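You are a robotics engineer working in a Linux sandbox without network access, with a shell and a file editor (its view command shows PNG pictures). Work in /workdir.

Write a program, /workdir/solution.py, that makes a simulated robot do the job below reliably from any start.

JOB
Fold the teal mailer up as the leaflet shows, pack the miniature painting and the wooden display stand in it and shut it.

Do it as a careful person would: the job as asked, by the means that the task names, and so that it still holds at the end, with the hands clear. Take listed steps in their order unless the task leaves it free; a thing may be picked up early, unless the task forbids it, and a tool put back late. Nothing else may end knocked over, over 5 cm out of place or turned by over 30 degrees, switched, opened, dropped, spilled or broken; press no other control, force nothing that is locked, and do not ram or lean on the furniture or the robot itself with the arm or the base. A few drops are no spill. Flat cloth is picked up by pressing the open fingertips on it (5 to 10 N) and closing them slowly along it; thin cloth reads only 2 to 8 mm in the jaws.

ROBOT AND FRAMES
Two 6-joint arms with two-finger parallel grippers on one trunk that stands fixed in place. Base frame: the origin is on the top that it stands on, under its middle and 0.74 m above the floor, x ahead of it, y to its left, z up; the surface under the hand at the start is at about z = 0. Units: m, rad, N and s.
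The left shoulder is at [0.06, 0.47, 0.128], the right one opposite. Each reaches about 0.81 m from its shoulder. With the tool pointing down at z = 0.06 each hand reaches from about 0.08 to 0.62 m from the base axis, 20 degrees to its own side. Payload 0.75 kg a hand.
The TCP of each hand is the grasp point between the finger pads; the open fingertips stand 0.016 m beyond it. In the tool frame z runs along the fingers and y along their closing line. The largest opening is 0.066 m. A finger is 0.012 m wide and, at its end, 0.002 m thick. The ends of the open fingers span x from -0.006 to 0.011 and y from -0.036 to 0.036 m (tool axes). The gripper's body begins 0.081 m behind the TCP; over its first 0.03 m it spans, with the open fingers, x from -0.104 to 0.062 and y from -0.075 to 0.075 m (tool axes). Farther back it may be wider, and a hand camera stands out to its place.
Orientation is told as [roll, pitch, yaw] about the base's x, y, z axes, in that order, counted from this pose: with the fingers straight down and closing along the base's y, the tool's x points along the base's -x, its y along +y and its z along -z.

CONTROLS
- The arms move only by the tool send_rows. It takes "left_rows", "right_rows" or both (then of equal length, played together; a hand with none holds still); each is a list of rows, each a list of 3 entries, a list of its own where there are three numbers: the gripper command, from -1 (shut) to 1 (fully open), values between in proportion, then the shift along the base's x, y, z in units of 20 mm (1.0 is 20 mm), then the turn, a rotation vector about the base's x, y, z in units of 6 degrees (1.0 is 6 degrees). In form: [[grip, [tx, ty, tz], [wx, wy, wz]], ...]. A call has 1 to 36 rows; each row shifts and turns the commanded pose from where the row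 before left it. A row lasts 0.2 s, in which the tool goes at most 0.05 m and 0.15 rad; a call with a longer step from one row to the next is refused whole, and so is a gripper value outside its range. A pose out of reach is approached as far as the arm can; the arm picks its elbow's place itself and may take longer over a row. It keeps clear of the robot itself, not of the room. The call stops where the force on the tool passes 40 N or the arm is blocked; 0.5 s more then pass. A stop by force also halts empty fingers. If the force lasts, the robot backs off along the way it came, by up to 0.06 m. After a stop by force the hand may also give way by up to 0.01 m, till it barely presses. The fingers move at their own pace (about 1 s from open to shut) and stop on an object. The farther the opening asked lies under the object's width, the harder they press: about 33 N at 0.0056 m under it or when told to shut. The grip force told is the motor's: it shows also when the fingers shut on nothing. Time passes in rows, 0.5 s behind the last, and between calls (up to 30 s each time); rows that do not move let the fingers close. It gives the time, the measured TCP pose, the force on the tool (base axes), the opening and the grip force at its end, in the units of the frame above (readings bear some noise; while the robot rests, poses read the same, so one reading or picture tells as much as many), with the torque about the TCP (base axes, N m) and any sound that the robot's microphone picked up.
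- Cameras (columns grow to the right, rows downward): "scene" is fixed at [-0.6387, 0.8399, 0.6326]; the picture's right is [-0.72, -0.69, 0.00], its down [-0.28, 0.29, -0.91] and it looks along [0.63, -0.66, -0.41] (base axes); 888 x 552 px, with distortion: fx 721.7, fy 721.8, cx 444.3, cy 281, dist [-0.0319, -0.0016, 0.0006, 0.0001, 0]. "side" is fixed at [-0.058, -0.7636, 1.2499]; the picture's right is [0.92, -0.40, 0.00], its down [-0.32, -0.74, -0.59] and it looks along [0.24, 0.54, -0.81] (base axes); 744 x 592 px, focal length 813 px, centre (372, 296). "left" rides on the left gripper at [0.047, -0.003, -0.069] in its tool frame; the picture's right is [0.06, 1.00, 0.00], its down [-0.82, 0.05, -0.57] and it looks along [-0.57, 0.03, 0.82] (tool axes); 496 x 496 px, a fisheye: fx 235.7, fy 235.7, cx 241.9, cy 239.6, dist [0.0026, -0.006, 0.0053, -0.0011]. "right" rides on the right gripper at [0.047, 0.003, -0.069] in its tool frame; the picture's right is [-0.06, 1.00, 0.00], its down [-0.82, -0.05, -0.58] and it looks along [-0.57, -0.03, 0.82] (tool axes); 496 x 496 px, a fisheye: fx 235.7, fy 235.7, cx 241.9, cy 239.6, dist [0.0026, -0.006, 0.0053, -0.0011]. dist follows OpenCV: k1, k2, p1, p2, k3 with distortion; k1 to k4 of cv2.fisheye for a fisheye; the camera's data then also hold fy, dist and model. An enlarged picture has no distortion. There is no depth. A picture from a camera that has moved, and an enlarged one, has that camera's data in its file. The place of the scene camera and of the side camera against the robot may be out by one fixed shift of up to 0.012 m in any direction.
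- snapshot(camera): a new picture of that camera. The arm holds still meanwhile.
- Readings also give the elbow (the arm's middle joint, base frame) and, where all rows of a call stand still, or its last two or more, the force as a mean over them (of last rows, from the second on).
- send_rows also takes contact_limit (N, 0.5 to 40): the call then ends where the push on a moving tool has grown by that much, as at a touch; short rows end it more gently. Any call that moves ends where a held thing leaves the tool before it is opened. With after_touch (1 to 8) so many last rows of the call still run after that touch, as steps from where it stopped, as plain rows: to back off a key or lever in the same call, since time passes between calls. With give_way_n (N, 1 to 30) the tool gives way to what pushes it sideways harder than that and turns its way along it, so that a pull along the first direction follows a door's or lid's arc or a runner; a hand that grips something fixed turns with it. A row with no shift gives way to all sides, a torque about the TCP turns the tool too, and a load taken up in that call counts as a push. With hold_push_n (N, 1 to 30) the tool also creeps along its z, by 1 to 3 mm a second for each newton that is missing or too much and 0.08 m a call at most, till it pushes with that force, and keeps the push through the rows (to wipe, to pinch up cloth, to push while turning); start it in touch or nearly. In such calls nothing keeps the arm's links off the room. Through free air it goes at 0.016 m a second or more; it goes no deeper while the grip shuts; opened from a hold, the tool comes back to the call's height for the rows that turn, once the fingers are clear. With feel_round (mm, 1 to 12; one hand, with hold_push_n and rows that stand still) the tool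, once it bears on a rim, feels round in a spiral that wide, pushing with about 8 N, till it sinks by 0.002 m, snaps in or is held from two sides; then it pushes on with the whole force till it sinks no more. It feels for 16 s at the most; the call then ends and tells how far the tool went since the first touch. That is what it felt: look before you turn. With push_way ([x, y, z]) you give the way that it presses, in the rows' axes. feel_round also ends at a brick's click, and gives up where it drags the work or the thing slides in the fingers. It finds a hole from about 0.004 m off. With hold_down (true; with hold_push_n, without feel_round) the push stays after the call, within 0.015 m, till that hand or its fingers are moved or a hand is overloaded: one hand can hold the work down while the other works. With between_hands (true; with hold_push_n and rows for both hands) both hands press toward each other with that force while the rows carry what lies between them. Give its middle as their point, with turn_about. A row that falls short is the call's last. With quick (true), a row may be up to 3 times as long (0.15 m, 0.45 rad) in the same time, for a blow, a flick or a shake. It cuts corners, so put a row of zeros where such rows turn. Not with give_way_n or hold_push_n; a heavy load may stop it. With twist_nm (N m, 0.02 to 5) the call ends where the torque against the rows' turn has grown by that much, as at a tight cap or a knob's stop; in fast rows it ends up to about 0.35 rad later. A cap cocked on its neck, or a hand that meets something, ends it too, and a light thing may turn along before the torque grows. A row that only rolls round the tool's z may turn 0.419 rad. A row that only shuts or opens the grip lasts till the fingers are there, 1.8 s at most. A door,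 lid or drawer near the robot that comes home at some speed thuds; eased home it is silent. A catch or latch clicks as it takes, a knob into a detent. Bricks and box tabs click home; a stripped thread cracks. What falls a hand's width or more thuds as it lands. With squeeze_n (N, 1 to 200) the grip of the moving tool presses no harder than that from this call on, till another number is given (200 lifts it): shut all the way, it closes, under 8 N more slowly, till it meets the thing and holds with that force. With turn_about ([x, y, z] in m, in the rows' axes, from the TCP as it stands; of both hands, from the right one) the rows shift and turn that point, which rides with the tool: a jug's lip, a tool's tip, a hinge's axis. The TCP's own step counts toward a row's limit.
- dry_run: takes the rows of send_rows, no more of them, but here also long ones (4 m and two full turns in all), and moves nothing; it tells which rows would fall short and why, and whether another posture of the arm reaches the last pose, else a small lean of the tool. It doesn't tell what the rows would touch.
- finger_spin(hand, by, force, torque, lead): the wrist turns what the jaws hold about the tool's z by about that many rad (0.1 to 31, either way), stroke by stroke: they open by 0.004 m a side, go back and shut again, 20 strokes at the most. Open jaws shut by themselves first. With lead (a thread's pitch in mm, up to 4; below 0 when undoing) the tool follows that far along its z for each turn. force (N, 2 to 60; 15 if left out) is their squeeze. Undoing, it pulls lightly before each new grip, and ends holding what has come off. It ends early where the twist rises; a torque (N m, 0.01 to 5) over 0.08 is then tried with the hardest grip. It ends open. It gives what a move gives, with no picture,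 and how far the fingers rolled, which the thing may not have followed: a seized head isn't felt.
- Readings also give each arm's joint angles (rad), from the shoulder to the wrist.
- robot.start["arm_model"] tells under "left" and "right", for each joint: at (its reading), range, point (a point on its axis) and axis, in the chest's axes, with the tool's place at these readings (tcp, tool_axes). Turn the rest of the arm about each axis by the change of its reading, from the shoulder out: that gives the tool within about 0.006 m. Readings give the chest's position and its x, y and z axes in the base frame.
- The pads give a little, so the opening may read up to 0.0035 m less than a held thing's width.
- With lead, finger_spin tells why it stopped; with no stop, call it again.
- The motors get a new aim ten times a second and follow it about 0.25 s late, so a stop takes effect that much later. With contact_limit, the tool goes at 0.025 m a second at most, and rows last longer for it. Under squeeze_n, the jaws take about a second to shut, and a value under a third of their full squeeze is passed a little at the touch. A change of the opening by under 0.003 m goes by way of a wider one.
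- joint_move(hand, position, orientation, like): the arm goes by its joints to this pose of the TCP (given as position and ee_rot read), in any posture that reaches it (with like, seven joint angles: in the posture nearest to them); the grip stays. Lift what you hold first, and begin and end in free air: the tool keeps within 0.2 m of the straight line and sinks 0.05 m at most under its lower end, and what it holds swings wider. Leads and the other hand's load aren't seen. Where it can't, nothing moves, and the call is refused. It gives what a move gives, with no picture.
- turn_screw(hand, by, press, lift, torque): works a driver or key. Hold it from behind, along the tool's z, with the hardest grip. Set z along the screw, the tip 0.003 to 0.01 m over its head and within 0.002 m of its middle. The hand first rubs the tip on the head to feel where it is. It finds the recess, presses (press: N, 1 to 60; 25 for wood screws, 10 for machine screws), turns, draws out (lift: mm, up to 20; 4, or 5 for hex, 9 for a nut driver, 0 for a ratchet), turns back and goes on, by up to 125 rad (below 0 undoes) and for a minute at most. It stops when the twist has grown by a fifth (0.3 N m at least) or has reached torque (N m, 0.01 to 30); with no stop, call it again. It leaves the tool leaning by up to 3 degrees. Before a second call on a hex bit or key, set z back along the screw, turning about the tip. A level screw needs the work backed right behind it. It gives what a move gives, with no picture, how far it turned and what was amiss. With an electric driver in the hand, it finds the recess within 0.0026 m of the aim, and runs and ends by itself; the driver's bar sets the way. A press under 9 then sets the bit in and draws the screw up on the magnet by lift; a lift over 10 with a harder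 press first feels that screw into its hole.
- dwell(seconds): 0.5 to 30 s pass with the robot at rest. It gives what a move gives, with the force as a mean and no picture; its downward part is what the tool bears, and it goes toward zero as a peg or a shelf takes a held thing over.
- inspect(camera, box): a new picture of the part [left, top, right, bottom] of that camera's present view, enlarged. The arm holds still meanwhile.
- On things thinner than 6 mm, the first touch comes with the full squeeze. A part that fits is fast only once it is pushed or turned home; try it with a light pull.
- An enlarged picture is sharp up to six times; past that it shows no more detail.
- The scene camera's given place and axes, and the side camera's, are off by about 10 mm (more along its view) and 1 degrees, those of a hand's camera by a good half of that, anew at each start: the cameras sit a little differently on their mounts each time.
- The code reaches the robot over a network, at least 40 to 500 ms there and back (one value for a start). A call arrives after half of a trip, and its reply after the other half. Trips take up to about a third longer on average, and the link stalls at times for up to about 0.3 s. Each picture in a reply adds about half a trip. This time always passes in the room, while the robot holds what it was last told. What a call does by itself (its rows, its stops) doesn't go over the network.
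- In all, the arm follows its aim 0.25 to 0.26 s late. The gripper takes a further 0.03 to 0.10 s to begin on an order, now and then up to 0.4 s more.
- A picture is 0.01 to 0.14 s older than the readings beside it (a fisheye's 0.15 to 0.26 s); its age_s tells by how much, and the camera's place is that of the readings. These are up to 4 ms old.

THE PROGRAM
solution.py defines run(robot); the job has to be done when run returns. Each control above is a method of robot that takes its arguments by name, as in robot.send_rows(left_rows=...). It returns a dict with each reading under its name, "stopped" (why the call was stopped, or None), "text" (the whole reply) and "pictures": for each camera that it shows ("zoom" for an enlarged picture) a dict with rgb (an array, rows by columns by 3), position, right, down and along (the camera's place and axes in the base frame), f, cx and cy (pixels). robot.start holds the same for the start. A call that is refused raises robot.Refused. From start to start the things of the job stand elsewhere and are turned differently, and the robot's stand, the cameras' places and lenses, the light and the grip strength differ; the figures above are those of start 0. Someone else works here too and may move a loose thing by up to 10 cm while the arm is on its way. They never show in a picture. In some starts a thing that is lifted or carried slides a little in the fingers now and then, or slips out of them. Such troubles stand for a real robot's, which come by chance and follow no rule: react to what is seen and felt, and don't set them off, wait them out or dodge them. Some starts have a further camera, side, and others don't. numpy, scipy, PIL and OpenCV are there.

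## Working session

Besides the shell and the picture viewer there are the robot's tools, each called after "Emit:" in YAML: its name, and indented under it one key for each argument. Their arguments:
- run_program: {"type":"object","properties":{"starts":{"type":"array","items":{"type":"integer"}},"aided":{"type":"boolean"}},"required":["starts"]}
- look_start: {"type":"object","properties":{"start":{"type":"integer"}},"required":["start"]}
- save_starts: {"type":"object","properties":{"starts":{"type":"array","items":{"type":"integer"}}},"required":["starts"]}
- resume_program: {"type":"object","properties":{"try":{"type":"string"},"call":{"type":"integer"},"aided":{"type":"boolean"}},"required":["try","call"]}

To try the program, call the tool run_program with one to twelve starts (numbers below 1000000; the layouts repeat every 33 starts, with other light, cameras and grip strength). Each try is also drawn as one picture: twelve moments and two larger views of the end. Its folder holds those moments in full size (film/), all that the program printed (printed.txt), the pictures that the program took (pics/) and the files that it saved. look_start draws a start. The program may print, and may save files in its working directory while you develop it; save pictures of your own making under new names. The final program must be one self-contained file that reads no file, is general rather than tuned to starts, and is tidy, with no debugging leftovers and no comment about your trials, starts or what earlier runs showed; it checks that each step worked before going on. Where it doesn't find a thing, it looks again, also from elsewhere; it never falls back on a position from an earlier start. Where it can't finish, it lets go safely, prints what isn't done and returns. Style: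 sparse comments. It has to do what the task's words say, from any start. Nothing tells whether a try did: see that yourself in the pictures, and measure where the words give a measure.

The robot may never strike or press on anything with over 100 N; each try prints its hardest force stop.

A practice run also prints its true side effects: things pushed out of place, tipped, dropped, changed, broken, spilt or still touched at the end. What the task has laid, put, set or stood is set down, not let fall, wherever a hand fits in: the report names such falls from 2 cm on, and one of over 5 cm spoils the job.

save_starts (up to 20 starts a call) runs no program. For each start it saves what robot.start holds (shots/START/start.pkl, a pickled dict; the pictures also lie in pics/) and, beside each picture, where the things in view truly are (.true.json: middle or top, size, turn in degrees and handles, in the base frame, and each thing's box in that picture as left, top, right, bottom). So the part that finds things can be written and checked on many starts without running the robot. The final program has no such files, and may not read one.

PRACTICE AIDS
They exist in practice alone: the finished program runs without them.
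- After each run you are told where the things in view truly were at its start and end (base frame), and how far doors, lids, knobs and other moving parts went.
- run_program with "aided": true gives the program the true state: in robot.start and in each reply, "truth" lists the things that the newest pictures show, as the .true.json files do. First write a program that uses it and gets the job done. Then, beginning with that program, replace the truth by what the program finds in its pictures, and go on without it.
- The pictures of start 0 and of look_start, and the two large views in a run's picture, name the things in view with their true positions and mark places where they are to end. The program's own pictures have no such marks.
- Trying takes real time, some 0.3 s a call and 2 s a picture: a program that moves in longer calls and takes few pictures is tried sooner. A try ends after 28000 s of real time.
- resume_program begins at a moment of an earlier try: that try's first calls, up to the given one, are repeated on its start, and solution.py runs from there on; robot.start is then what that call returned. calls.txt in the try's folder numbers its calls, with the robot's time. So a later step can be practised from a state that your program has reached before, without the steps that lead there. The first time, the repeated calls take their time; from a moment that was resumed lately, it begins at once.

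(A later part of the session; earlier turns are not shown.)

```bash
cd /workdir && wc -l vis.py tips.py core.py job.py && cat job.py
```

```text
  370 vis.py
   24 tips.py
  284 core.py
  729 job.py
 1407 total
from core import *

U, V = np.eye(3)[:2]
TILT = rv([0, -0.22, 0])  # leans a hand away from the standing lid
KEPT = 0.57  # the share of a bend that a crease keeps
WORKPLACE, WORK_YAW = np.array([240., 14, 0]), -4
EARS = {s: (('frontear', s), ('backear', s)) for s in HANDS}
SURVEYS = [{1: (370, 360, -90), -1: (190, -330, 90)}, {1: (330, 400, 60), -1: (270, -390, -130)},
           {1: (150, 230, 0), -1: (130, -200, 0)}]


def above(goal, far):
    return goal._replace(p=goal.p + far * UP)


def grasp_at(place, half):
    return Goal(np.array([*place[:2], 4]), rz(place[2] + half) @ tool(12, 0, 180), 1)


def outline(item, place, margin=0):
    grid = np.linspace(-1, 1, 7)
    X = np.array([(a, b) for a in grid for b in grid]) * (np.array([item.length, item.width]) / 2 + margin)
    return X @ rz(place[2])[:2, :2].T + place[:2]


def back_off(goal, far, grip=None):
    return Goal(goal.p - far * goal.R[:, 2], goal.R, goal.grip if grip is None else grip)


class Job(Bench):
    def __init__(self, robot):
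        super().__init__(robot)
        self.workplace, self.sights, self.views, self.barred, self.retries = WORKPLACE, {}, [], [], 0
        self.places, self.blocks, self.packed, self.cleared = {}, np.zeros((0, 2)), {}, False

    def go(self, ways, **how):
        if not self.move(ways, **how):
            raise Stuck('a hand was stopped on its way')

    def park(self, *sides, x=165.):
        self.go({s: Goal(np.array([x, s * 255, 290]), tool(43, -68, 0, s), 1) for s in sides}, swing=True, free=True)

    def shifted(self, goal, *by):
        return goal._replace(p=goal.p + rz(self.yaw) @ by)

    def approach(self, goals, far=70, near=8, via=(0, 0, 0)):
        self.go({s: self.shifted(back_off(g, far), *via) for s, g in goals.items()}, swing=True, free=True)
        self.go({s: back_off(g, near) for s, g in goals.items()}, step=20, free=True)

    def leave(self, *sides, far=70, via=(0, 0, 0)):
        here = {s: Goal(*self.arms[s].goal) for s in sides}
        self.go({s: [g, self.shifted(back_off(g, far), *via)] for s, g in here.items()}, step=20)

    def press(self, goals, force):
        """Feels at what height the fingers bear and pushes down from there, well short of the robot's force stop."""
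        self.go({s: [g, g._replace(push=-min(force, 12) * UP)] for s, g in goals.items()}, step=4)
        goals = {s: g._replace(p=g.p + UP * (self.arms[s].pose[0] - g.p)[2], push=-force * UP) for s, g in goals.items()}
        self.go(goals)
        over = {s: self.arms[s].force[2] - 27 for s in goals if self.arms[s].force[2] > 30}
        if over:
            self.go({s: goals[s]._replace(push=(f - force) * UP) for s, f in over.items()})

    def hold(self, places, force=22, **way):
        """Presses the base down with shut fingers; places: side -> (u, v, R)."""
        goals = {s: self.at((u, v, 3 + 5.5 * abs(R[2, 0]) + 2.5 * abs(R[2, 1])), R, grip=-1) for s, (u, v, R) in places.items()}
        self.approach(goals, **way)
        self.press(goals, force)

    def on(self, name, angles, u, v, R, force=0, width=0, off=0):
        """The goal that has a fingertip push on the outer face of a panel."""
        Q, t = fold({**self.angles, **angles})[name][:2]
        n = Q[:, 2]
        off += 5.5 * abs(n @ R[:, 0]) + (0 if width else 2.5 * abs(n @ R[:, 1]))
        return self.at(Q @ (u, v, -off) + t, R, finger(R, -n, width), width / 33 - 1, force * n)

    def pry_wing(self):
        """Lifts the flat left wing between one fingertip at its cut edge and the other on the lid behind its crease."""
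        arm, width, pivot = self.arms[1], 58, np.array([205, 91, 3.5])

        def goal(tilt, push=0, out=0, grip=None):
            R = axes(V * sn(tilt) - UP * cs(tilt), -U)
            p = pivot + out * V + UP * max(0, -width * sn(tilt) - 3)
            return self.at(p, R, finger(R, -V, width), grip, -push * UP)
        p, R = goal(45)[:2]
        if not arm.reaches(p, R, arm.posture(p, R)):
            return self.drag((self.centre + (140, 50, 0)) / 2, self.yaw + 8)
        self.approach({1: goal(-5.5, 0, 7, width / 33 - 1)}, 50, 5)
        idle = arm.moment
        self.go({1: [goal(-5.5, 0, 7), goal(-5.5, 6, 7)]}, step=3)
        pivot[2] += (arm.pose[0] - arm.goal[0])[2]
        self.go({1: [goal(-5.5, 0, 7), goal(-5.5, 1)]}, step=3)
        self.go({1: goal(-5, 20)})
        for tilt in np.arange(-4.4, 1, 0.6):
            self.go({1: goal(tilt, 21)})
            if (arm.moment - idle) @ rz(self.yaw) @ U < -0.35:
                break
        self.go({1: goal(tilt, 21, grip=45 / 33 - 1)}, squeeze_n=13)
        width = arm.width + 3
        self.go({1: [goal(a, 21) for a in np.linspace(tilt + 3, 43, 8)]}, step=3)
        self.wait(2)
        free = goal(43, grip=1)
        self.go({1: [free] * 3}, squeeze_n=200)
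        self.go({1: Goal(free.p + 50 * UP, goal(20).R)}, step=12)
        self.angles['wing', 1] = 22

    def swing_lid(self, held, seconds):
        """Takes the left wing between the fingers and swings the lid and the back wall up by it."""
        wing, start = ('wing', 1), self.angles.get('back', 0)
        bent = max(self.angles[wing], 21)

        def goal(back, flap, r, force=0, wider=0):
            R = rv([0, np.radians(6 - 0.47 * back), 0]) @ tool(46 + back / 6.5, -112 - back / 8, 90)
            return self.on(wing, {'back': back, wing: flap}, 205, 97 + r, R, force, 24 + back / 8 + wider)
        self.approach({1: goal(start, bent - 12, 62, 0, 10)}, near=0)
        self.go({1: [goal(start, bent - 6, 42, 0, 10), goal(start, max(30, bent + 3), 28, 1, 5)]
                 + [goal(a, max(36, bent + 6), 25, 2 + a / 60) for a in np.linspace(start + 5, held + 2, 8)]}, step=8)
        self.wait(seconds)
        self.angles['back'] = end = KEPT * held - 5
        self.angles[wing] = bent = max(27, bent)
        self.go({1: [goal(a, bent - 6, 30) for a in np.linspace(held, end, 4)] + [goal(end, bent - 16, 70)]}, step=12)
        self.leave(1)

    def lift_lid(self):
        u = np.clip(140 - self.centre[0], -25, 5)
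        self.hold({-1: (u, 0, tool(8, 90, 0))}, 17)
        self.swing_lid(74 - u / 2, 4)
        self.leave(-1)

    def route(self, centre, yaw, stages):
        """The blank's middles and turns on its way to a place; it has turned before it arrives."""
        return [(self.centre + k * (centre - self.centre), self.yaw + min(1, 1.5 * k) * (yaw - self.yaw))
                for k in np.linspace(0, 1, stages + 1)[1:]]

    def drag(self, centre, yaw):
        """Slides the flat blank under the fingertips of both hands."""
        places = {s: (0, s * 88, tool(10, -90, 90, s)) for s in HANDS}
        self.hold(places, 6)
        heights = {s: self.arms[s].goal[0][2] for s in HANDS}
        far = max(np.linalg.norm(centre - self.centre), 2.5 * abs(yaw - self.yaw))
        for self.centre, self.yaw in self.route(centre, yaw, int(far / 15) + 1):
            for s in HANDS:
                heights[s] += np.clip((self.arms[s].force[2] - 10) / 8, -0.5, 3)
            goals = {s: self.at((u, v, heights[s]), R, push=-6 * UP) for s, (u, v, R) in places.items()}
            self.go(goals, step=6)
        self.go({s: g._replace(p=g.p + (g.p - self.arms[s].pose[0]) * [1, 1, 0]) for s, g in goals.items()}, step=6)
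        self.leave(1, -1)

    def slide_box(self):
        """Takes the box by its front wall and brings it back to the workplace."""
        front = self.angles['front']
        self.approach({1: self.front_grip(1, front, 0)}, 60, 0)
        self.go({1: self.front_grip(1, front, -1)})
        self.centre, self.yaw = self.workplace, WORK_YAW
        self.go({1: self.front_grip(1, front, -1)}, step=6)
        self.let_go(1)

    def fold_back_wall(self, held=132):
        way = dict(far=12, via=(0, -25, 45))
        self.hold({-1: (-54, -60 - 0.6 * self.centre[1], tool(47, 23 + 4 * self.retries - self.yaw, -96))}, 25, **way)
        self.swing_lid(held, 8)
        self.leave(-1, **way)

    def raise_front_wall(self, held=54):
        """The right hand rocks the blank up by its back wall, so that the left one can take the front wall by its edge."""
        def wall(rock, a, grip=-1):
            (p, R), Q = self.local(*self.along('front', {'front': a}, -104, 66, (cs(35), -sn(35), 0), V, 0)[:2]), rv(V * np.radians(rock))
            return self.at(66.5 * U + Q @ (p - 66.5 * U), Q @ R, grip=grip)

        def back(a):
            return self.at((66.5 + 46 * cs(a), -45, 4.5 + 46 * sn(a)), tool(10, 90, 0), grip=-1)
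        rock, start = 24, self.angles.get('front', 0) + 6
        self.approach({-1: back(self.angles['back'])})
        self.go({-1: back(max(0, self.angles['back'] - rock - 3))}, step=5)
        self.approach({1: wall(rock, start, 1)}, 60, 0)
        self.go({1: wall(rock, start)})
        self.leave(-1)
        self.go({1: [wall(rock * (1 - k), start + (held - start) * k ** 0.7) for k in np.linspace(0, 1, 7)]}, step=8)
        self.wait(2)
        self.go({1: [wall(0, 42), wall(0, 42, 0.3), wall(0, 42, 0.3)]})
        self.leave(1, far=50)
        self.angles['front'] = 25

    def fold_front_wall(self, held=146):
        self.hold({-1: (24, -30, tool(17, 80, 105))})

        def goal(a, force, r=54):
            k = np.clip((a - 90) / 60, 0, 1)
            return self.on('front', {'front': a}, -66.5 - r, 68, tool(50 - 20 * k, -45 - 15 * k, 8 - 12 * k), force)
        start = self.angles['front']
        self.approach({1: goal(start - 10, 0, 85)}, 50, 0)
        self.go({1: [goal(start - 9, 0, 58)] + [goal(a, min(9, 2 + (a - start) / 8)) for a in np.linspace(start, 133, 10)]}, step=7)
        self.go({1: [goal(a, 9 + (a - 133) * 0.7) for a in np.linspace(133, held, 4)]}, step=4)
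        self.settle({1: goal(held, 20)})
        self.wait(8)
        self.angles.update({'front': KEPT * held + 4, ('frontear', 1): -28, ('frontear', -1): -28})
        self.go({1: [goal(a, max(0, (a - KEPT * held) / 5)) for a in np.linspace(held, KEPT * held - 10, 5)]}, step=10)
        self.leave(1, -1)

    def fold_ears(self, s, held=134):
        self.hold_front(-s, 82)
        for name, end, poses in ((('backear', s), 1, [(53, -103, 5), (54, -78, 20)]), (('frontear', s), -1, [(41, -90, 5), (40, -100, 5)])):
            def goal(a, force, off=0):
                R = tool(*np.add(poses[0], np.subtract(poses[1], poses[0]) * max(a, 0) / 140), s)
                return self.on(name, {name: a}, end * 102, s * 155, R, force, off=off)
            start = self.angles.get(name, 0)
            if start > 76:
                continue
            self.approach({s: goal(start, 0, 15 - 3 * end)}, near=0, via=(min(0, 15 * end), 0, 0))
            self.go({s: [goal(a, min(2.5, (a - start) / 15)) for a in np.linspace(start, held, 10)]}, step=9)
            self.settle({s: goal(held, 2.5)})
            self.wait(6)
            self.angles[name] = KEPT * held
            self.go({s: [goal(a, 0) for a in np.linspace(held, KEPT * held - 15, 4)]}, step=12)
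            self.leave(s, far=80)
        self.angles['back'] -= 3
        self.let_go(-s)

    def let_go(self, s, grip=0.1, far=75):
        p, R = self.arms[s].goal
        self.go({s: [Goal(p, R, grip)] * 3 + [back_off(Goal(p, R), far)]}, step=20)

    def across(self, name, angles, u, v, R, grip, push=0):
        """The goal that has the fingertips on both faces of a panel, with the tool as near to R as that allows."""
        Q, t = fold({**self.angles, **angles})[name][:2]
        n = Q[:, 2]
        R = axes(R[:, 2] - n * (n @ R[:, 2]), R[:, 0] - n * (n @ R[:, 0]))
        return self.at(Q @ (u, v, HALF) + t, R, grip=grip, push=-push * UP)

    def raise_side(self, s):
        """The far hand tilts the blank by its front wall, so that the near one gets a finger under the side flap."""
        def wall(a, grip, push=0):
            return self.across('front', {'front': a}, -112, -35 * s, tool(14, 90, 0, s), grip, push)

        def flap(a, r, z=0):
            R = tool(46, -90 + a / 9, 90, s)
            return self.at((-25, s * (108.3 + r * cs(a)), r * sn(a) + z), R, finger(R, s * V, 40), 40 / 33 - 1)
        if min(self.angles[ear] for ear in EARS[s]) < 70:  # an ear that stands out jams the wall
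            return self.fold_ears(s)
        front = self.angles['front']
        self.go({-s: back_off(wall(front, 0), 50), s: flap(0, 148, 50)}, swing=True, free=True)
        self.go({-s: wall(front, 0), s: flap(0, 148, 5)}, step=20, free=True)
        self.go({-s: wall(front, -1)})
        self.go({-s: self.shifted(wall(front, -1), 0, 0, 28)}, step=10)
        self.go({s: flap(0, 119, 5)}, step=10)
        self.go({-s: [wall(front, -1), wall(88, -1, 18)]}, step=8)
        self.go({s: [flap(a, 116) for a in np.linspace(15, 88, 6)]}, step=9)
        self.wait(4)
        self.go({s: [flap(70, 116), flap(45, 116), flap(33, 116), flap(28, 160)]}, step=14)
        self.let_go(-s)
        self.angles.update({'front': 86, ('outer', s): 44})

    def straddle(self, s, outer, top, inner, r, lean, force=0, gap=0, off=0):
        """One fingertip on the inner wall's outer face, r from its crease, and the other outside the outer wall."""
        Q, t = fold({('outer', s): outer, ('top', s): top, ('inner', s): inner})['inner', s][:2]
        p, R = Q @ (0, s * (178 + r), -off - 1) + t, TILT @ tool(lean, -90, -90, s)
        width = np.clip((110 + gap + 58 * cs(outer) - s * p[1]) / cs(lean), 0, 62)
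        return self.at(p, R, finger(R, -s * V, width + 4 * (top + inner < 85)), width / 33 - 1, force * Q[:, 2])

    def front_grip(self, side, front, grip):
        return self.across('front', {'front': front}, -112, 62 * side, tool(36, -90, 0, side), grip)

    def hold_front(self, side, front=88):
        """Takes the front wall between the fingers, upright, and presses the box down by it."""
        self.approach({side: self.front_grip(side, self.angles['front'], 0)}, 60, 0)
        self.go({side: self.front_grip(side, self.angles['front'], -1)})
        self.press({side: self.front_grip(side, front, -1)}, 20)
        self.angles['front'] = front

    def hold_lid(self, side):
        """Takes the lid by its side and presses the box down by it; gives the goal that stands the back wall upright."""
        def lid(a, grip=-1):
            bend = self.angles.get('lid', 0) + (a - back) / 4
            return self.along('lid', {'back': a, 'lid': bend}, 165, 82 * side, (-cs(72), -side * sn(72), 0), -U, grip)
        back = self.angles['back']
        self.approach({side: lid(back, 0.2)}, 85, 0)
        self.go({side: lid(back)})
        self.go({side: lid(max(back, 76))}, step=6)
        self.press({side: lid(max(back, 76))}, 12)
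        return self.shifted(lid(89), 0, 0, (self.arms[side].goal[0] - lid(max(back, 76)).p)[2])._replace(push=-16 * UP)

    def roll_side(self, s):
        """Rolls the top and the inner wall over the ears."""
        def roll(*way):
            self.go({s: [self.straddle(s, *w) for w in way]}, step=6)
< truncated lines 291-450 >
...        return 'fall short' not in self.robot.dry_run(**{arm.name + '_rows': rows})['text']
        except (Stuck, self.robot.Refused):
            return False

    def choose_grasp(self, s, place):
        """A grasp that the arm can take there, if it can with the long side of the hand away from the mailer and the wall."""
        def cost(g):
            tail = g.p + g.R @ (-120, 0, -150)
            barred = any(np.linalg.norm(g.p - other.p) < 20 and g.R[:, 0] @ other.R[:, 0] > 0 for other in self.barred)
            return g.R[1, 0] * s + 0.2 * abs(self.arms[s].posture(g.p, g.R)[5]) + max(0, tail[0] - 550) / 15 + 9 * barred
        grasps = sorted((grasp_at(place, half) for half in (0, 180)), key=cost)
        return next((grasp for grasp in grasps if self.reachable(s, grasp)), None)

    def survey(self, *items):
        """Looks over the table from one place after another till the items show in full."""
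        views = list(self.views)
        for poses in SURVEYS:
            self.go({s: Goal(np.array([x, y, 250.]), tool(0, toward, 0), 1) for s, (x, y, toward) in poses.items()}, swing=True, free=True)
            views = self.snap(*HANDS) + views
            found = {item: Plan(views, (300, 0), (360, 600), 3, item.z).find(item) for item in ITEMS}
            if all(found[item][1] > 0.6 for item in items):
                break
        self.places = {item: place for item, (place, share) in found.items() if share > 0.35}
        self.blocks = Plan(views, (300, 0), (360, 600), 3, 8).blocks()
        for item in items:
            if item not in self.places:
                raise Stuck(f'the {item.name} is nowhere to be seen')

    def spot(self, item, s, near):
        place, share = Plan(self.snap(s), near, (90, 90), 1, item.z).find(item)
        if share < 0.5 or np.linalg.norm((place - near)[:2]) > 35:
            raise Stuck(f'the {item.name} is not where it was')
        return place

    def pick(self, item, s, grasp):
        arm, place = self.arms[s], self.places[item]
        for height in (110, 60):
            if not self.move({s: above(grasp, height)}, swing=True, free=True):
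                self.barred.append(grasp)
                raise Stuck(f'the way to the {item.name} is barred')
            now = self.spot(item, s, place)
            grasp = Goal(grasp.p + [*(now - place)[:2], 0], rz((now[2] - place[2] + 90) % 180 - 90) @ grasp.R, 1)
            place = now
        self.go({s: above(grasp, 24)}, step=20, free=True)
        self.move({s: grasp}, step=8, contact_limit=22)
        if arm.pose[0][2] > 13:
            raise Stuck(f'the fingers came down on the {item.name}')
        self.move({s: Goal(*arm.goal, -1)})
        if abs(arm.width + 1.5 - item.width) > 5:
            raise Stuck(f'the fingers missed the {item.name}')
        grasp = Goal(*arm.pose)
        self.carrying = item, s, grasp
        self.go({s: above(grasp, 28)}, step=10)
        return grasp

    def put(self, item, s, goal):
        self.go({s: above(goal, 22)}, step=15, free=True)
        if self.arms[s].width < item.width - 8:
            raise Stuck(f'the {item.name} slipped out')
        self.move({s: [goal, goal._replace(push=-3 * UP)]}, step=4, contact_limit=22)
        self.carrying = None
        self.go({s: [Goal(*self.arms[s].goal, min(1, (item.width + 14) / 33 - 1))] * 4})
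        self.go({s: [above(goal, 70), above(goal, 95)._replace(grip=1)]}, step=25)

    def in_the_way(self, item, place, margin=10):
        """Whether the item lies where the blank will slide or the hands will work."""
        X = outline(item, place, margin)
        for centre, yaw in self.route(self.workplace, WORK_YAW, 6):
            u, v = ((X - centre[:2]) @ rz(yaw)[:2, :2]).T
            if ((abs(u) < 62) & (abs(v) < 243) | (abs(u) < 125) & (abs(v) < 168)).any():
                return True
        return ((abs(u + 25) < 25) & (abs(v) < 298) | (abs(u + 170) < 70) & (abs(v - 25) < 160)).any()

    def free_places(self, item, s, turns, margin):
        """Places within the hand's easy reach that are clear of the mailer and the other things, the nearest first."""
        start = self.places[item]
        others = np.vstack([self.blocks] + [outline(i, p) for i, p in self.places.items() if i is not item])

        def free(place):
            X = (outline(item, place, 20) - self.centre[:2]) @ rz(self.yaw)[:2, :2]
            return 205 < np.hypot(*(place[:2] - self.arms[s].points[0, :2])) < 400 and not self.in_the_way(item, place, margin) and \
                (panel_at(X) < 0).all() and np.linalg.norm(others - place[:2], axis=1).min(initial=99) > 70
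        spots = [np.array([x, s * y, a]) for x in range(40, 420 if s > 0 else 320, 30) for y in range(250, 500, 30) for a in turns]
        return sorted(filter(free, spots), key=lambda p: np.hypot(*(p - start)[:2]) + 0.3 * abs((p[2] - start[2] + 90) % 180 - 90))

    def set_aside(self, item, s, grasp):
        """Carries the item, low over the table, to a free place."""
        for spot in self.free_places(item, s, (0, 45, 90, 135), 25)[:25]:
            turn = rz((spot[2] - self.places[item][2] + 90) % 180 - 90)
            if self.reachable(s, Goal(np.array([*spot[:2], 4]), turn @ grasp.R)):
                grasp = self.pick(item, s, grasp)
                goal = Goal(np.array([*spot[:2], grasp.p[2]]), turn @ grasp.R)
                self.go({s: above(goal, 28)}, step=20)
                return self.put(item, s, goal)
        raise Stuck(f'there is no free place for the {item.name}')

    def draw_out(self, item, s):
        """Slides an item that lies too near the shoulder for a grasp to a free place, under the fingertips."""
        place, spots = self.places[item], self.free_places(item, s, self.places[item][2:], 15)
        if not spots:
            raise Stuck(f'there is no free place for the {item.name}')
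        x, y = self.arms[s].points[0, :2] - place[:2]
        goal = Goal(np.array([*place[:2], 14]), tool(20, np.degrees(np.arctan2(y, x)), 180), 1)
        self.go({s: above(goal, 90)}, swing=True, free=True)
        goal = Goal(np.array([*self.spot(item, s, place)[:2], 14]), goal.R, -1)
        self.go({s: [above(goal, 70), above(goal, 12)]}, step=15, free=True)
        self.press({s: goal}, 7)
        p, R = self.arms[s].goal
        self.go({s: Goal(np.array([*spots[0][:2] + 8 * unit(spots[0][:2] - p[:2]), p[2]]), R, push=-7 * UP)}, step=5)
        self.leave(s)

    def clear_away(self):
        """Chooses a workplace clear of the blocks and moves the next item that would be in the way there."""
        self.survey(*ITEMS)
        near = self.blocks[self.blocks[:, 0] < 380] + [-8, 10]
        for shift in range(0, 40, 5):
            self.workplace = WORKPLACE + shift * V
            if all((panel_at((near - self.workplace[:2]) @ rz(WORK_YAW + a)[:2, :2]) < 0).all() for a in (0, 5)):
                break
        for item, place in self.places.items():
            s = 1 if place[1] > 0 else -1
            grasp = self.choose_grasp(s, place)
            if not grasp or self.in_the_way(item, place):
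                self.park(-s)
                return self.set_aside(item, s, grasp) if grasp else self.draw_out(item, s)
        self.cleared = True

    def pack(self, item):
        def over(v, z):
            return self.at((0, v, z), tool(12, 0, 180))

        def in_box(place):
            return (place[:2] - self.centre[:2]) @ rz(self.yaw)[:2, :2]
        self.survey(item)
        place = self.places[item]
        s = 1 if in_box(place)[1] > 0 else -1
        if np.abs(in_box(place) / [60, 95]).max() > 1:
            self.park(-s)
            grasp = self.choose_grasp(s, place)
            if not grasp:
                return self.draw_out(item, s)
            grasp = self.pick(item, s, grasp)
            stage, v = over(s * 300, 45), -35 * np.sign(sum(self.packed.values()) or -s)
            self.go({s: Goal(stage.p, grasp.R)}, step=30)
            self.go({s: stage}, swing=True, free=True)
            self.go({s: [over(s * 190, 45), over(s * 160, 95), over(v, 95)]}, step=25, free=True)
            self.put(item, s, over(v, grasp.p[2] + 3))
            place = self.spot(item, s, np.r_[over(v, 0).p[:2], 0])
            self.go({s: over(s * 220, 130)})
        self.packed[item] = in_box(place)[1]

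    def retreat(self):
        """Sets down what is carried, lets go of the mailer and draws both hands back."""
        for arm in self.arms.values():
            arm.halt()
        if self.carrying:
            item, s, grasp = self.carrying
            self.carrying, (p, R) = None, self.arms[s].goal
            if self.arms[s].width > item.width - 8:
                self.go({s: [Goal(np.r_[p[:2], 100], R), Goal(np.r_[grasp.p[:2], 100], R)]})
                self.go({s: above(grasp, 60)}, swing=True, free=True)
                self.put(item, s, grasp)
        for s, arm in self.arms.items():
            if arm.goal[0][2] < 240:
                loose = Goal(*arm.goal, min(1, arm.width / 33 - 0.3))
                self.move({s: [loose] * 3}, squeeze_n=200)
                self.move({s: back_off(loose, 100 if arm.goal[0][2] < 160 else 60)}, step=20)

    def find_blank(self):
        views = [View(self.robot.start['pictures'][name]) for name in HANDS.values()]
        for x in (165, 250, 165):
            blank, share = search(views, search(views, Mailer((220, 0, 0), 0, {}), 180, 72, 20)[0], 40, 16, 10)
            self.centre, self.yaw = blank.centre, blank.yaw
            if share > 0.2 and self.calibrate():
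                break
            self.park(1, -1, x=x)
            views = self.snap(*HANDS)
        else:
            raise Stuck('the mailer is nowhere to be seen')
        self.park(1, -1)
        views = self.snap(*HANDS)
        blank = track(views, [self.mailer], [])
        blank = self.mailer if np.linalg.norm(blank.centre - self.centre) < 10 and abs(blank.yaw - self.yaw) < 3 else blank
        for s, view in zip(HANDS, views):
            p, R = view.p, view.R
            fit([view], blank, RIGID, (2, 1), (10, 6, 4, 3))
            self.sights[s] = view.p - p, view.R @ R.T
        self.centre, self.yaw, self.views = blank.centre, blank.yaw, views

    def look(self, before, loose):
        """Parks the hands and measures where the mailer stands and how far it is folded."""
        for x in (165, 120, 210):
            self.park(1, -1, x=x)
            self.views = self.snap(*HANDS)
            for view, (shift, turn) in zip(self.views, self.sights.values()):
                view.p, view.R = view.p + shift, turn @ view.R
            mailer = track(self.views, [self.mailer, before], loose)
            if match(self.views, mailer) < 0.65:
                every = [h for h in NAMES[1:] if h in loose or h[0] not in ('top', 'inner')]
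                mailer = track(self.views, [mailer, self.mailer, before], every)
            if match(self.views, mailer) > 0.45:
                self.centre, self.yaw, self.angles = mailer.centre, mailer.yaw, mailer.angles
                return
        raise Stuck('the mailer does not look as it should')

    def attempt(self, act, loose=()):
        before = self.mailer
        try:
            act()
        except (Stuck, self.robot.Refused) as trouble:
            print(f'Backing off: {trouble}.')
            self.retreat()
        self.look(before, loose)

    def astray(self, far, turn):
        return np.linalg.norm(self.centre - self.workplace) > far or abs(self.yaw - WORK_YAW) > turn

    def achieve(self, what, act, done, loose=(), tries=6):
        for self.retries in range(tries):
            if done():
                return
            if self.angles.get('front', 0) > 70 and self.angles.get('lid', 0) < 20 and self.astray(26, 10):
                self.attempt(self.slide_box)
            self.attempt(act, loose)
        if not done():
            raise Stuck(f'it did not work to {what}')

    def bend(self, what, act, least, *hinges, also=()):
        self.achieve(what, act, lambda: min(self.angles.get(h, 0) for h in hinges) > least, hinges + also)

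    def shut(self, least):
        return self.angles['back'] + self.angles['lid'] > least and self.angles['tuck'] > 78

    def erect(self):
        self.find_blank()
        self.achieve('clear the workplace', self.clear_away, lambda: self.cleared, tries=7)
        self.bend('pry up the left wing', self.pry_wing, 14, ('wing', 1))
        self.bend('lift the lid', self.lift_lid, 18, 'back', also=(('wing', 1),))
        for _ in range(3):
            if self.astray(14, 6):
                self.attempt(lambda: self.drag(self.workplace, WORK_YAW))
        self.bend('raise the front wall', self.raise_front_wall, 18, 'front')
        self.bend('fold up the back wall', self.fold_back_wall, 60, 'back', also=(('wing', 1),))
        self.bend('fold up the front wall', self.fold_front_wall, 74, 'front', also=(('frontear', 1), ('frontear', -1)))
        for s, side in HANDS.items():
            self.bend(f'fold in the {side} ears', lambda: self.fold_ears(s), 71, *EARS[s], also=EARS[1])
        for s, side in HANDS.items():
            clicks = self.clicks + 2
            self.bend(f'raise the {side} wall', lambda: self.raise_side(s), 30, ('outer', s), also=EARS[s])
            self.bend(f'roll in the {side} wall', lambda: self.roll_side(s), 83, ('outer', s), also=(('top', s), ('inner', s)))
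            self.angles.update({('top', s): 81, ('inner', s): 98})
            for _ in range(3):
                self.attempt(lambda: self.seat_tabs(s, clicks), EARS[-1] if s > 0 else ())
                if self.clicks >= clicks:
                    break
            else:
                print(f'The {side} tabs were not heard to click home, but the wall stands.')

    def fill(self):
        for item in ITEMS:
            self.achieve(f'pack the {item.name}', lambda: self.pack(item), lambda: item in self.packed)

    def close(self):
        self.bend('bend the wings', self.bend_wings, 40, ('wing', 1), ('wing', -1))
        self.bend('bend the tuck', self.bend_tuck, 40, 'tuck')
        for s in (-1, 1):
            self.bend(f'crease the {HANDS[s]} wing', lambda: self.pinch_wing(s), 81, ('wing', s))
        self.achieve('tuck the lid in', self.shut_lid, lambda: self.shut(158), ('lid', 'tuck'))
        if not self.shut(177):
            self.attempt(self.press_lid, ('lid', 'tuck'))
        self.achieve('press the lid home', self.press_lid, lambda: self.shut(172), ('lid', 'tuck'))


def run(robot):
    job = Job(robot)
    left = {'folding the mailer up': job.erect, 'packing it': job.fill, 'shutting it': job.close}
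    try:
        for name in list(left):
            left[name]()
            del left[name]
        print('The mailer is folded up, packed and shut.')
    except (Stuck, robot.Refused, ValueError) as trouble:
        print(f'Not done: {", ".join(left)}; {trouble}.')
        with suppress(Stuck, robot.Refused):
            job.retreat()
            job.park(1, -1)
```

```bash
cd /workdir && cat core.py
```

```text
from vis import *
from tips import *
import re
from scipy.optimize import least_squares

HANDS = {1: 'left', -1: 'right'}
JOINTS = [0, 1, 3, 4, 5, 6]
TIP = np.array([4, 0, 15.5])
TIP_CORNERS = np.array([(9, -1, 15.1), (-1.1, -1, 15.2), (9, 1, 15.1), (-1.1, 1, 15.2)])
STICTION = np.array([2.7, 3.7, 6.3, 1.8, 3, 1.5]) * 1e-3
STIFFNESS = np.array([80, 280, 250, 80, 180, 40])
Goal = namedtuple('Goal', 'p R grip push', defaults=(None, (0, 0, 0)))


class Stuck(Exception):
    pass


def axes(z, x):
    z = unit(z)
    x = unit(np.array(x, float) - z * (z @ x))
    return np.array([x, np.cross(z, x), z]).T


def tool(lean, toward, roll, side=1):
    """Points lean degrees off straight down, toward an azimuth; roll 0 has the camera underneath; side mirrors."""
    return rz(side * toward) @ rv([0, -np.radians(lean), 0]) @ rz(side * roll) @ np.diag([-1., 1, -1])


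def finger(R, way, width=66):
    """The tip of the finger that lies that way, in the tool's frame."""
    return np.array([0, np.sign(R[:, 1] @ way) * width / 2, 0])


class Arm:
    """Kinematics of the fingertips' middle; offset turns joint readings into true angles."""

    def __init__(self, start, side):
        self.side, self.name = side, HANDS[side]
        model = start['arm_model'][self.name]
        C, c = np.array(start['chest axes']).T, np.array(start['chest position'])
        self.zero, self.range = np.array(model['at'])[JOINTS], np.array(model['range'])[JOINTS]
        self.limits = self.range.T + [[0.07], [-0.07]]
        self.limits[0, [2, 4]] = 0.33, 0.14  # clear of the straight elbow and the straight wrist
        self.points = 1000 * (np.array(model['point'])[JOINTS] @ C.T + c)
        self.axes = np.array([unit(C @ a) for a in np.array(model['axis'])[JOINTS]])
        self.skews = [np.cross(np.eye(3), a) for a in self.axes]
        self.tool = Rotation.from_matrix(C @ np.array(model['tool_axes']).T).as_matrix()
        self.tip = 1000 * (C @ model['tcp'] + c) + self.tool @ TIP
        self.offset, self.heading, self.grip = np.zeros(6), np.zeros(6), 1.
        self.read(start)
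        self.halt()
        self.sent = self.fk(self.lead(self.q))
        p, R = self.told
        view = View(start['pictures'][self.name])
        self.mount = self.given_mount = ((view.p - p) @ R, R.T @ view.R)

    def read(self, reply):
        R = Rotation.from_euler('xyz', reply[self.name + '_ee_rot']).as_matrix() @ np.diag([-1., 1, -1])
        self.told = (1000 * np.array(reply[self.name + '_position']) + R @ TIP, R)
        self.q = self.ik(*self.told, np.array(reply[self.name + '_joint angles'])[JOINTS], False)
        self.width = 1000 * reply[self.name + '_gripper_width']
        self.force, self.moment = np.array(reply[self.name + '_force']), np.array(reply[self.name + '_moment'])

    def halt(self):
        self.sent, self.aim = self.told, self.q.copy()
        self.drift, self.push, self.extra = np.zeros(6), np.zeros(3), np.zeros(3)

    def links(self, q):
        R, t, P, A = np.eye(3), np.zeros(3), np.zeros((6, 3)), np.zeros((6, 3))
        for j, (K, d) in enumerate(zip(self.skews, q - self.zero)):
            P[j], A[j] = R @ self.points[j] + t, R @ self.axes[j]
            R = R @ (np.eye(3) + np.sin(d) * K + (1 - np.cos(d)) * K @ K)
            t = P[j] - R @ self.points[j]
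        return R @ self.tip + t, R @ self.tool, P, A

    def fk(self, q):
        return self.links(q)[:2]

    def ik(self, p, R, q, bounded=True, most=9):
        """Where a joint comes to its end or has turned by most, the tip keeps its place and the tool's direction gives."""
        q = np.array(q, float)
        low, high = self.limits + self.offset if bounded else (-9, 9)
        low, high = np.clip(low, q - most, q + most), np.clip(high, q - most, q + most)
        for _ in range(40):
            q = np.clip(q, low, high)
            a, Q, P, A = self.links(q)
            e, J = np.r_[p - a, 20 * lg(R @ Q.T)], np.c_[np.cross(A, a - P), 20 * A].T
            for _ in range(2):
                d = np.linalg.solve(J.T @ J + 0.01 * np.eye(6), J.T @ e)
                J[:, (q <= low) & (d < 0) | (q >= high) & (d > 0)] = 0
            if np.abs(d).max() < 2e-5:
                break
            q += d * min(1, 0.4 / np.abs(d).max())
        return np.clip(q, low, high)

    def posture(self, p, R):
        d = p - self.points[0]
        q = self.ik(p, R, [self.axes[0, 2] * np.arctan2(d[1], d[0]), 0.2, 1.2, 0, 1.4, 0], False)
        if q[4] < 0:
            q[3:] = q[3] + np.pi, -q[4], q[5] + np.pi
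        return self.ik(p, R, (q + np.pi) % (2 * np.pi) - np.pi)

    def reaches(self, p, R, q):
        a, A = self.fk(q)
        return np.linalg.norm(a - p) < 3 and np.linalg.norm(lg(A @ R.T)) < 0.3

    @property
    def pose(self):
        return self.fk(self.q + self.offset)

    @property
    def goal(self):
        return self.fk(self.aim + self.offset)

    def camera(self, q=None):
        p, R = self.fk((self.q if q is None else q) + self.offset)
        return p + R @ self.mount[0], R @ self.mount[1]

    def plan(self, way, step, swing):
        """Joint angles, grip and push, row by row: along straight lines, or with swing by the joints."""
        q, grip, push, out = self.aim + self.offset, self.grip, self.push, []
        for goal in way:
            p1, R1, grip1, push1 = Goal(*goal)
            p0, R0 = self.fk(q)
            w, grip1 = lg(R1 @ R0.T), grip if grip1 is None else grip1
            n = max(np.linalg.norm(p1 - p0) / step, np.linalg.norm(w) / 0.12, np.linalg.norm(push1 - push) / 6, 1e-3)
            if swing:
                q0, q1 = q, self.posture(p1, R1)
                n = max(n, np.abs(q1 - q0).max() / 0.25)
                path = [self.fk(q0 + (q1 - q0) * s) for s in np.linspace(0, 1, 13)]
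                for (a, A), (b, B) in zip(path, path[1:]):
                    n = max(n, 12 * np.linalg.norm(b - a) / 42, 12 * np.linalg.norm(lg(B @ A.T)) / 0.13)
            for s in np.linspace(0, 1, int(np.ceil(n)) + 1)[1:]:
                for _ in range(20):
                    last, q = q, q0 + (q1 - q0) * s if swing else self.ik(p0 + (p1 - p0) * s, rv(w * s) @ R0, q, most=0.26)
                    out.append((q - self.offset, grip + (grip1 - grip) * s, push + (push1 - push) * s))
                    if np.abs(q - last).max() < 0.255:
                        break
            grip, push = out[-1][1:]
            if not self.reaches(p1, R1, q):
                raise Stuck(f'the {self.name} hand does not reach {p1.round()}')
        return out

    def lead(self, q):
        """The angles to ask for so that the soft joints come to rest at q despite weight, friction and the push."""
        tip, _, P, A = self.links(q)
        load = np.zeros(6)
        for j, masses in ((1, [(1, P[2]), (0.6, P[4]), (0.5, tip)]), (2, [(0.6, P[4]), (0.5, tip)])):
            load[j] = sum(m * np.cross(UP, c - P[j]) @ A[j] for m, c in masses) / 1000
        give = np.cross(A, tip - P) @ self.push / 1000 / STIFFNESS
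        return q - 0.023 * load + give + self.heading * (STICTION + [0, 0.0134 * abs(load[1]), 0, 0, 0, 0])

    def learn(self, most):
        (p, R), (a, A) = self.told, self.fk(self.aim)
        if np.linalg.norm(p - a) < most:
            self.drift += np.r_[p - a, 0.5 * lg(R @ A.T)]

    def row(self, q, grip, push):
        self.heading = np.clip(self.heading + (q - self.aim) / 0.002, -1, 1)
        self.aim, self.grip, self.push = q, grip, push
        (p0, R0), (p1, R1) = self.sent, self.fk(self.lead(q))
        p1, R1 = p1 + self.extra - self.drift[:3], rv(-self.drift[3:]) @ R1
        d, w = p1 - R1 @ TIP - p0 + R0 @ TIP, lg(R1 @ R0.T)
        k = min(1, 49 / (np.linalg.norm(d) + 1e-9), 0.148 / (np.linalg.norm(w) + 1e-9))
        R1 = rv(k * w) @ R0
        self.sent = (p0 + k * d + (R1 - R0) @ TIP, R1)
        return [float(np.clip(grip, -1, 1)), (k * d / 20).tolist(), (np.degrees(k * w) / 6).tolist()]


class Bench:
    def __init__(self, robot):
        self.robot = robot
        self.arms = {side: Arm(robot.start, side) for side in HANDS}
        self.centre, self.yaw, self.angles = np.zeros(3), 0., {}
        self.clicks, self.carrying = 0, None

    @property
    def mailer(self):
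        return Mailer(self.centre, self.yaw, self.angles)

    def take(self, reply):
        self.clicks += reply['text'].count('click')
        for arm in self.arms.values():
            if arm.name + '_position' in reply:
                arm.read(reply)
        return reply

    def move(self, ways, step=35, swing=False, free=False, keep=False, **limits):
        """ways: side -> poses. free: the hands end in the air, so what they lack there is sag."""
        plans = {s: self.arms[s].plan(way if isinstance(way, list) else [way], step, swing) for s, way in ways.items()}
        n = max(map(len, plans.values()), default=0)
        for s in () if keep else ways:
            self.arms[s].extra = np.zeros(3)
        i = 0
        while i < n:
            rows = {HANDS[s] + '_rows': [self.arms[s].row(*plan[min(k, len(plan) - 1)]) for k in range(i, min(i + 36, n))]
                    for s, plan in plans.items()}
            reply = self.take(self.robot.send_rows(**rows, **limits))
            brushed = not self.carrying and re.search(r'in row (\d+).*held thing left', reply['stopped'] or '')
            i += int(brushed[1]) if brushed else 36
            for s, arm in self.arms.items() if reply['stopped'] else ():  # a stop also ends the other hand's push
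                arm.sent = arm.told
                plans.setdefault(s, [(arm.aim, arm.grip, arm.push)])
            if reply['stopped'] or 'out of reach' in reply['text']:
                for s in ways:
                    self.arms[s].halt()
                if not brushed:
                    return False
                i = min(i, n - 1)
        for s in ways if free else ():
            self.arms[s].learn(np.inf if swing else 8)
        return True

    def settle(self, goals, tries=3, within=1.2):
        """Adds to the commands what the loaded hands still lack; the next move begins without it again."""
        for _ in range(tries):
            lack = {s: self.arms[s].goal[0] - self.arms[s].pose[0] for s in goals}
            if max(map(np.linalg.norm, lack.values())) < within:
                break
            for s, d in lack.items():
                self.arms[s].extra += d * min(1, 8 / np.linalg.norm(d))
            if not self.move(goals, keep=True):
                return False
        return True

    def at(self, p, R, shift=(0, 0, 0), grip=None, push=(0, 0, 0)):
        """The hand's pose that puts the point shift of the tool at p, with R, both in the mailer's frame."""
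        M = rz(self.yaw)
        return Goal(self.centre + M @ (np.array(p, float) - R @ shift), M @ R, grip, M @ push)

    def local(self, p, R):
        M = rz(self.yaw)
        return (p - self.centre) @ M, M.T @ R

    def wait(self, seconds):
        self.take(self.robot.dwell(seconds=seconds))

    def snap(self, *sides):
        self.wait(0.5)
        views = [View(self.take(self.robot.snapshot(camera=HANDS[s]))['pictures'][HANDS[s]]) for s in sides]
        for s, view in zip(sides, views):
            view.p, view.R = self.arms[s].camera()
        return views

    def calibrate(self):
        """Finds the joints' offsets, the hand cameras' mounts and the blank's place from views of the blank."""
        shots, corners, x = [], {}, np.zeros(27)
        centre, yaw = self.centre.copy(), self.yaw
        scale = np.r_[30, 30, 10, np.tile(np.r_[np.radians([1, 1, 1, 3, 3, 3]), 6, 3, 6, np.radians([0.7] * 3)], 2)]

        def misfit(x):
            y = x * scale
            self.centre, self.yaw = centre + [*y[:2], 0], yaw + y[2]
            for arm, z in zip(self.arms.values(), y[3:].reshape(2, 12)):
                arm.offset = z[:6]
                arm.mount = (arm.given_mount[0] + z[6:9], rv(z[9:]) @ arm.given_mount[1])
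            out = [x]
            for arm, q, _, (seen, Seen), weight in shots:
                p, R = self.local(*arm.camera(q))
                out.append(weight @ np.r_[seen - p, np.degrees(lg(Seen @ R.T))])
            for arm, (view, px) in corners.items():
                tips = TIP_CORNERS * [1, 33, 1] - TIP
                out.append((view.project((tips - arm.mount[0]) @ arm.mount[1]) - px).ravel() / 0.6)
            return np.concatenate(out)
        flat = Mailer(0 * UP, 0, {})
        for k, (u, v, z, lean, turn) in enumerate([(110, 150, 130, (0, -0.2), 20), (40, 170, 50, (0.1, -0.7), 70),
                                                   (130, 130, 70, (0.3, -0.3), -40), (40, 130, 40, (-0.2, 0), 0),
                                                   (80, 130, 60, (0.3, -0.4), 110)]):
            self.move({s: self.at((u, s * v, z), axes((lean[0], s * lean[1], -1), (-cs(turn), -s * sn(turn), 0)))
                       for s in HANDS}, swing=True, free=True)
            for arm, view in zip(self.arms.values(), self.snap(*HANDS)):
                blank = search([view], self.mailer, 50, 12, 10)[0] if k < 2 else self.mailer
                view.p, view.R = (view.p - blank.centre) @ rz(blank.yaw), rz(-blank.yaw) @ view.R
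                cov = fit([view], flat, RIGID, (10, 4), (20, 16, 10, 6, 4, 3))[1][-6:, -6:]
                if match([view], flat) > 0.6:
                    cov += np.diag(np.repeat([0.4, 0.12], 3) ** 2)
                    shots.append((arm, arm.q, view, (view.p, view.R), np.linalg.cholesky(np.linalg.inv(cov)).T))
                views = [shot[2] for shot in shots if shot[0] is arm]
                if len(views) > 3:
                    corners[arm] = (view, tip_corners(views))
            x = least_squares(misfit, x, loss='soft_l1', f_scale=2).x
            misfit(x)
        return len(corners) == 2
```

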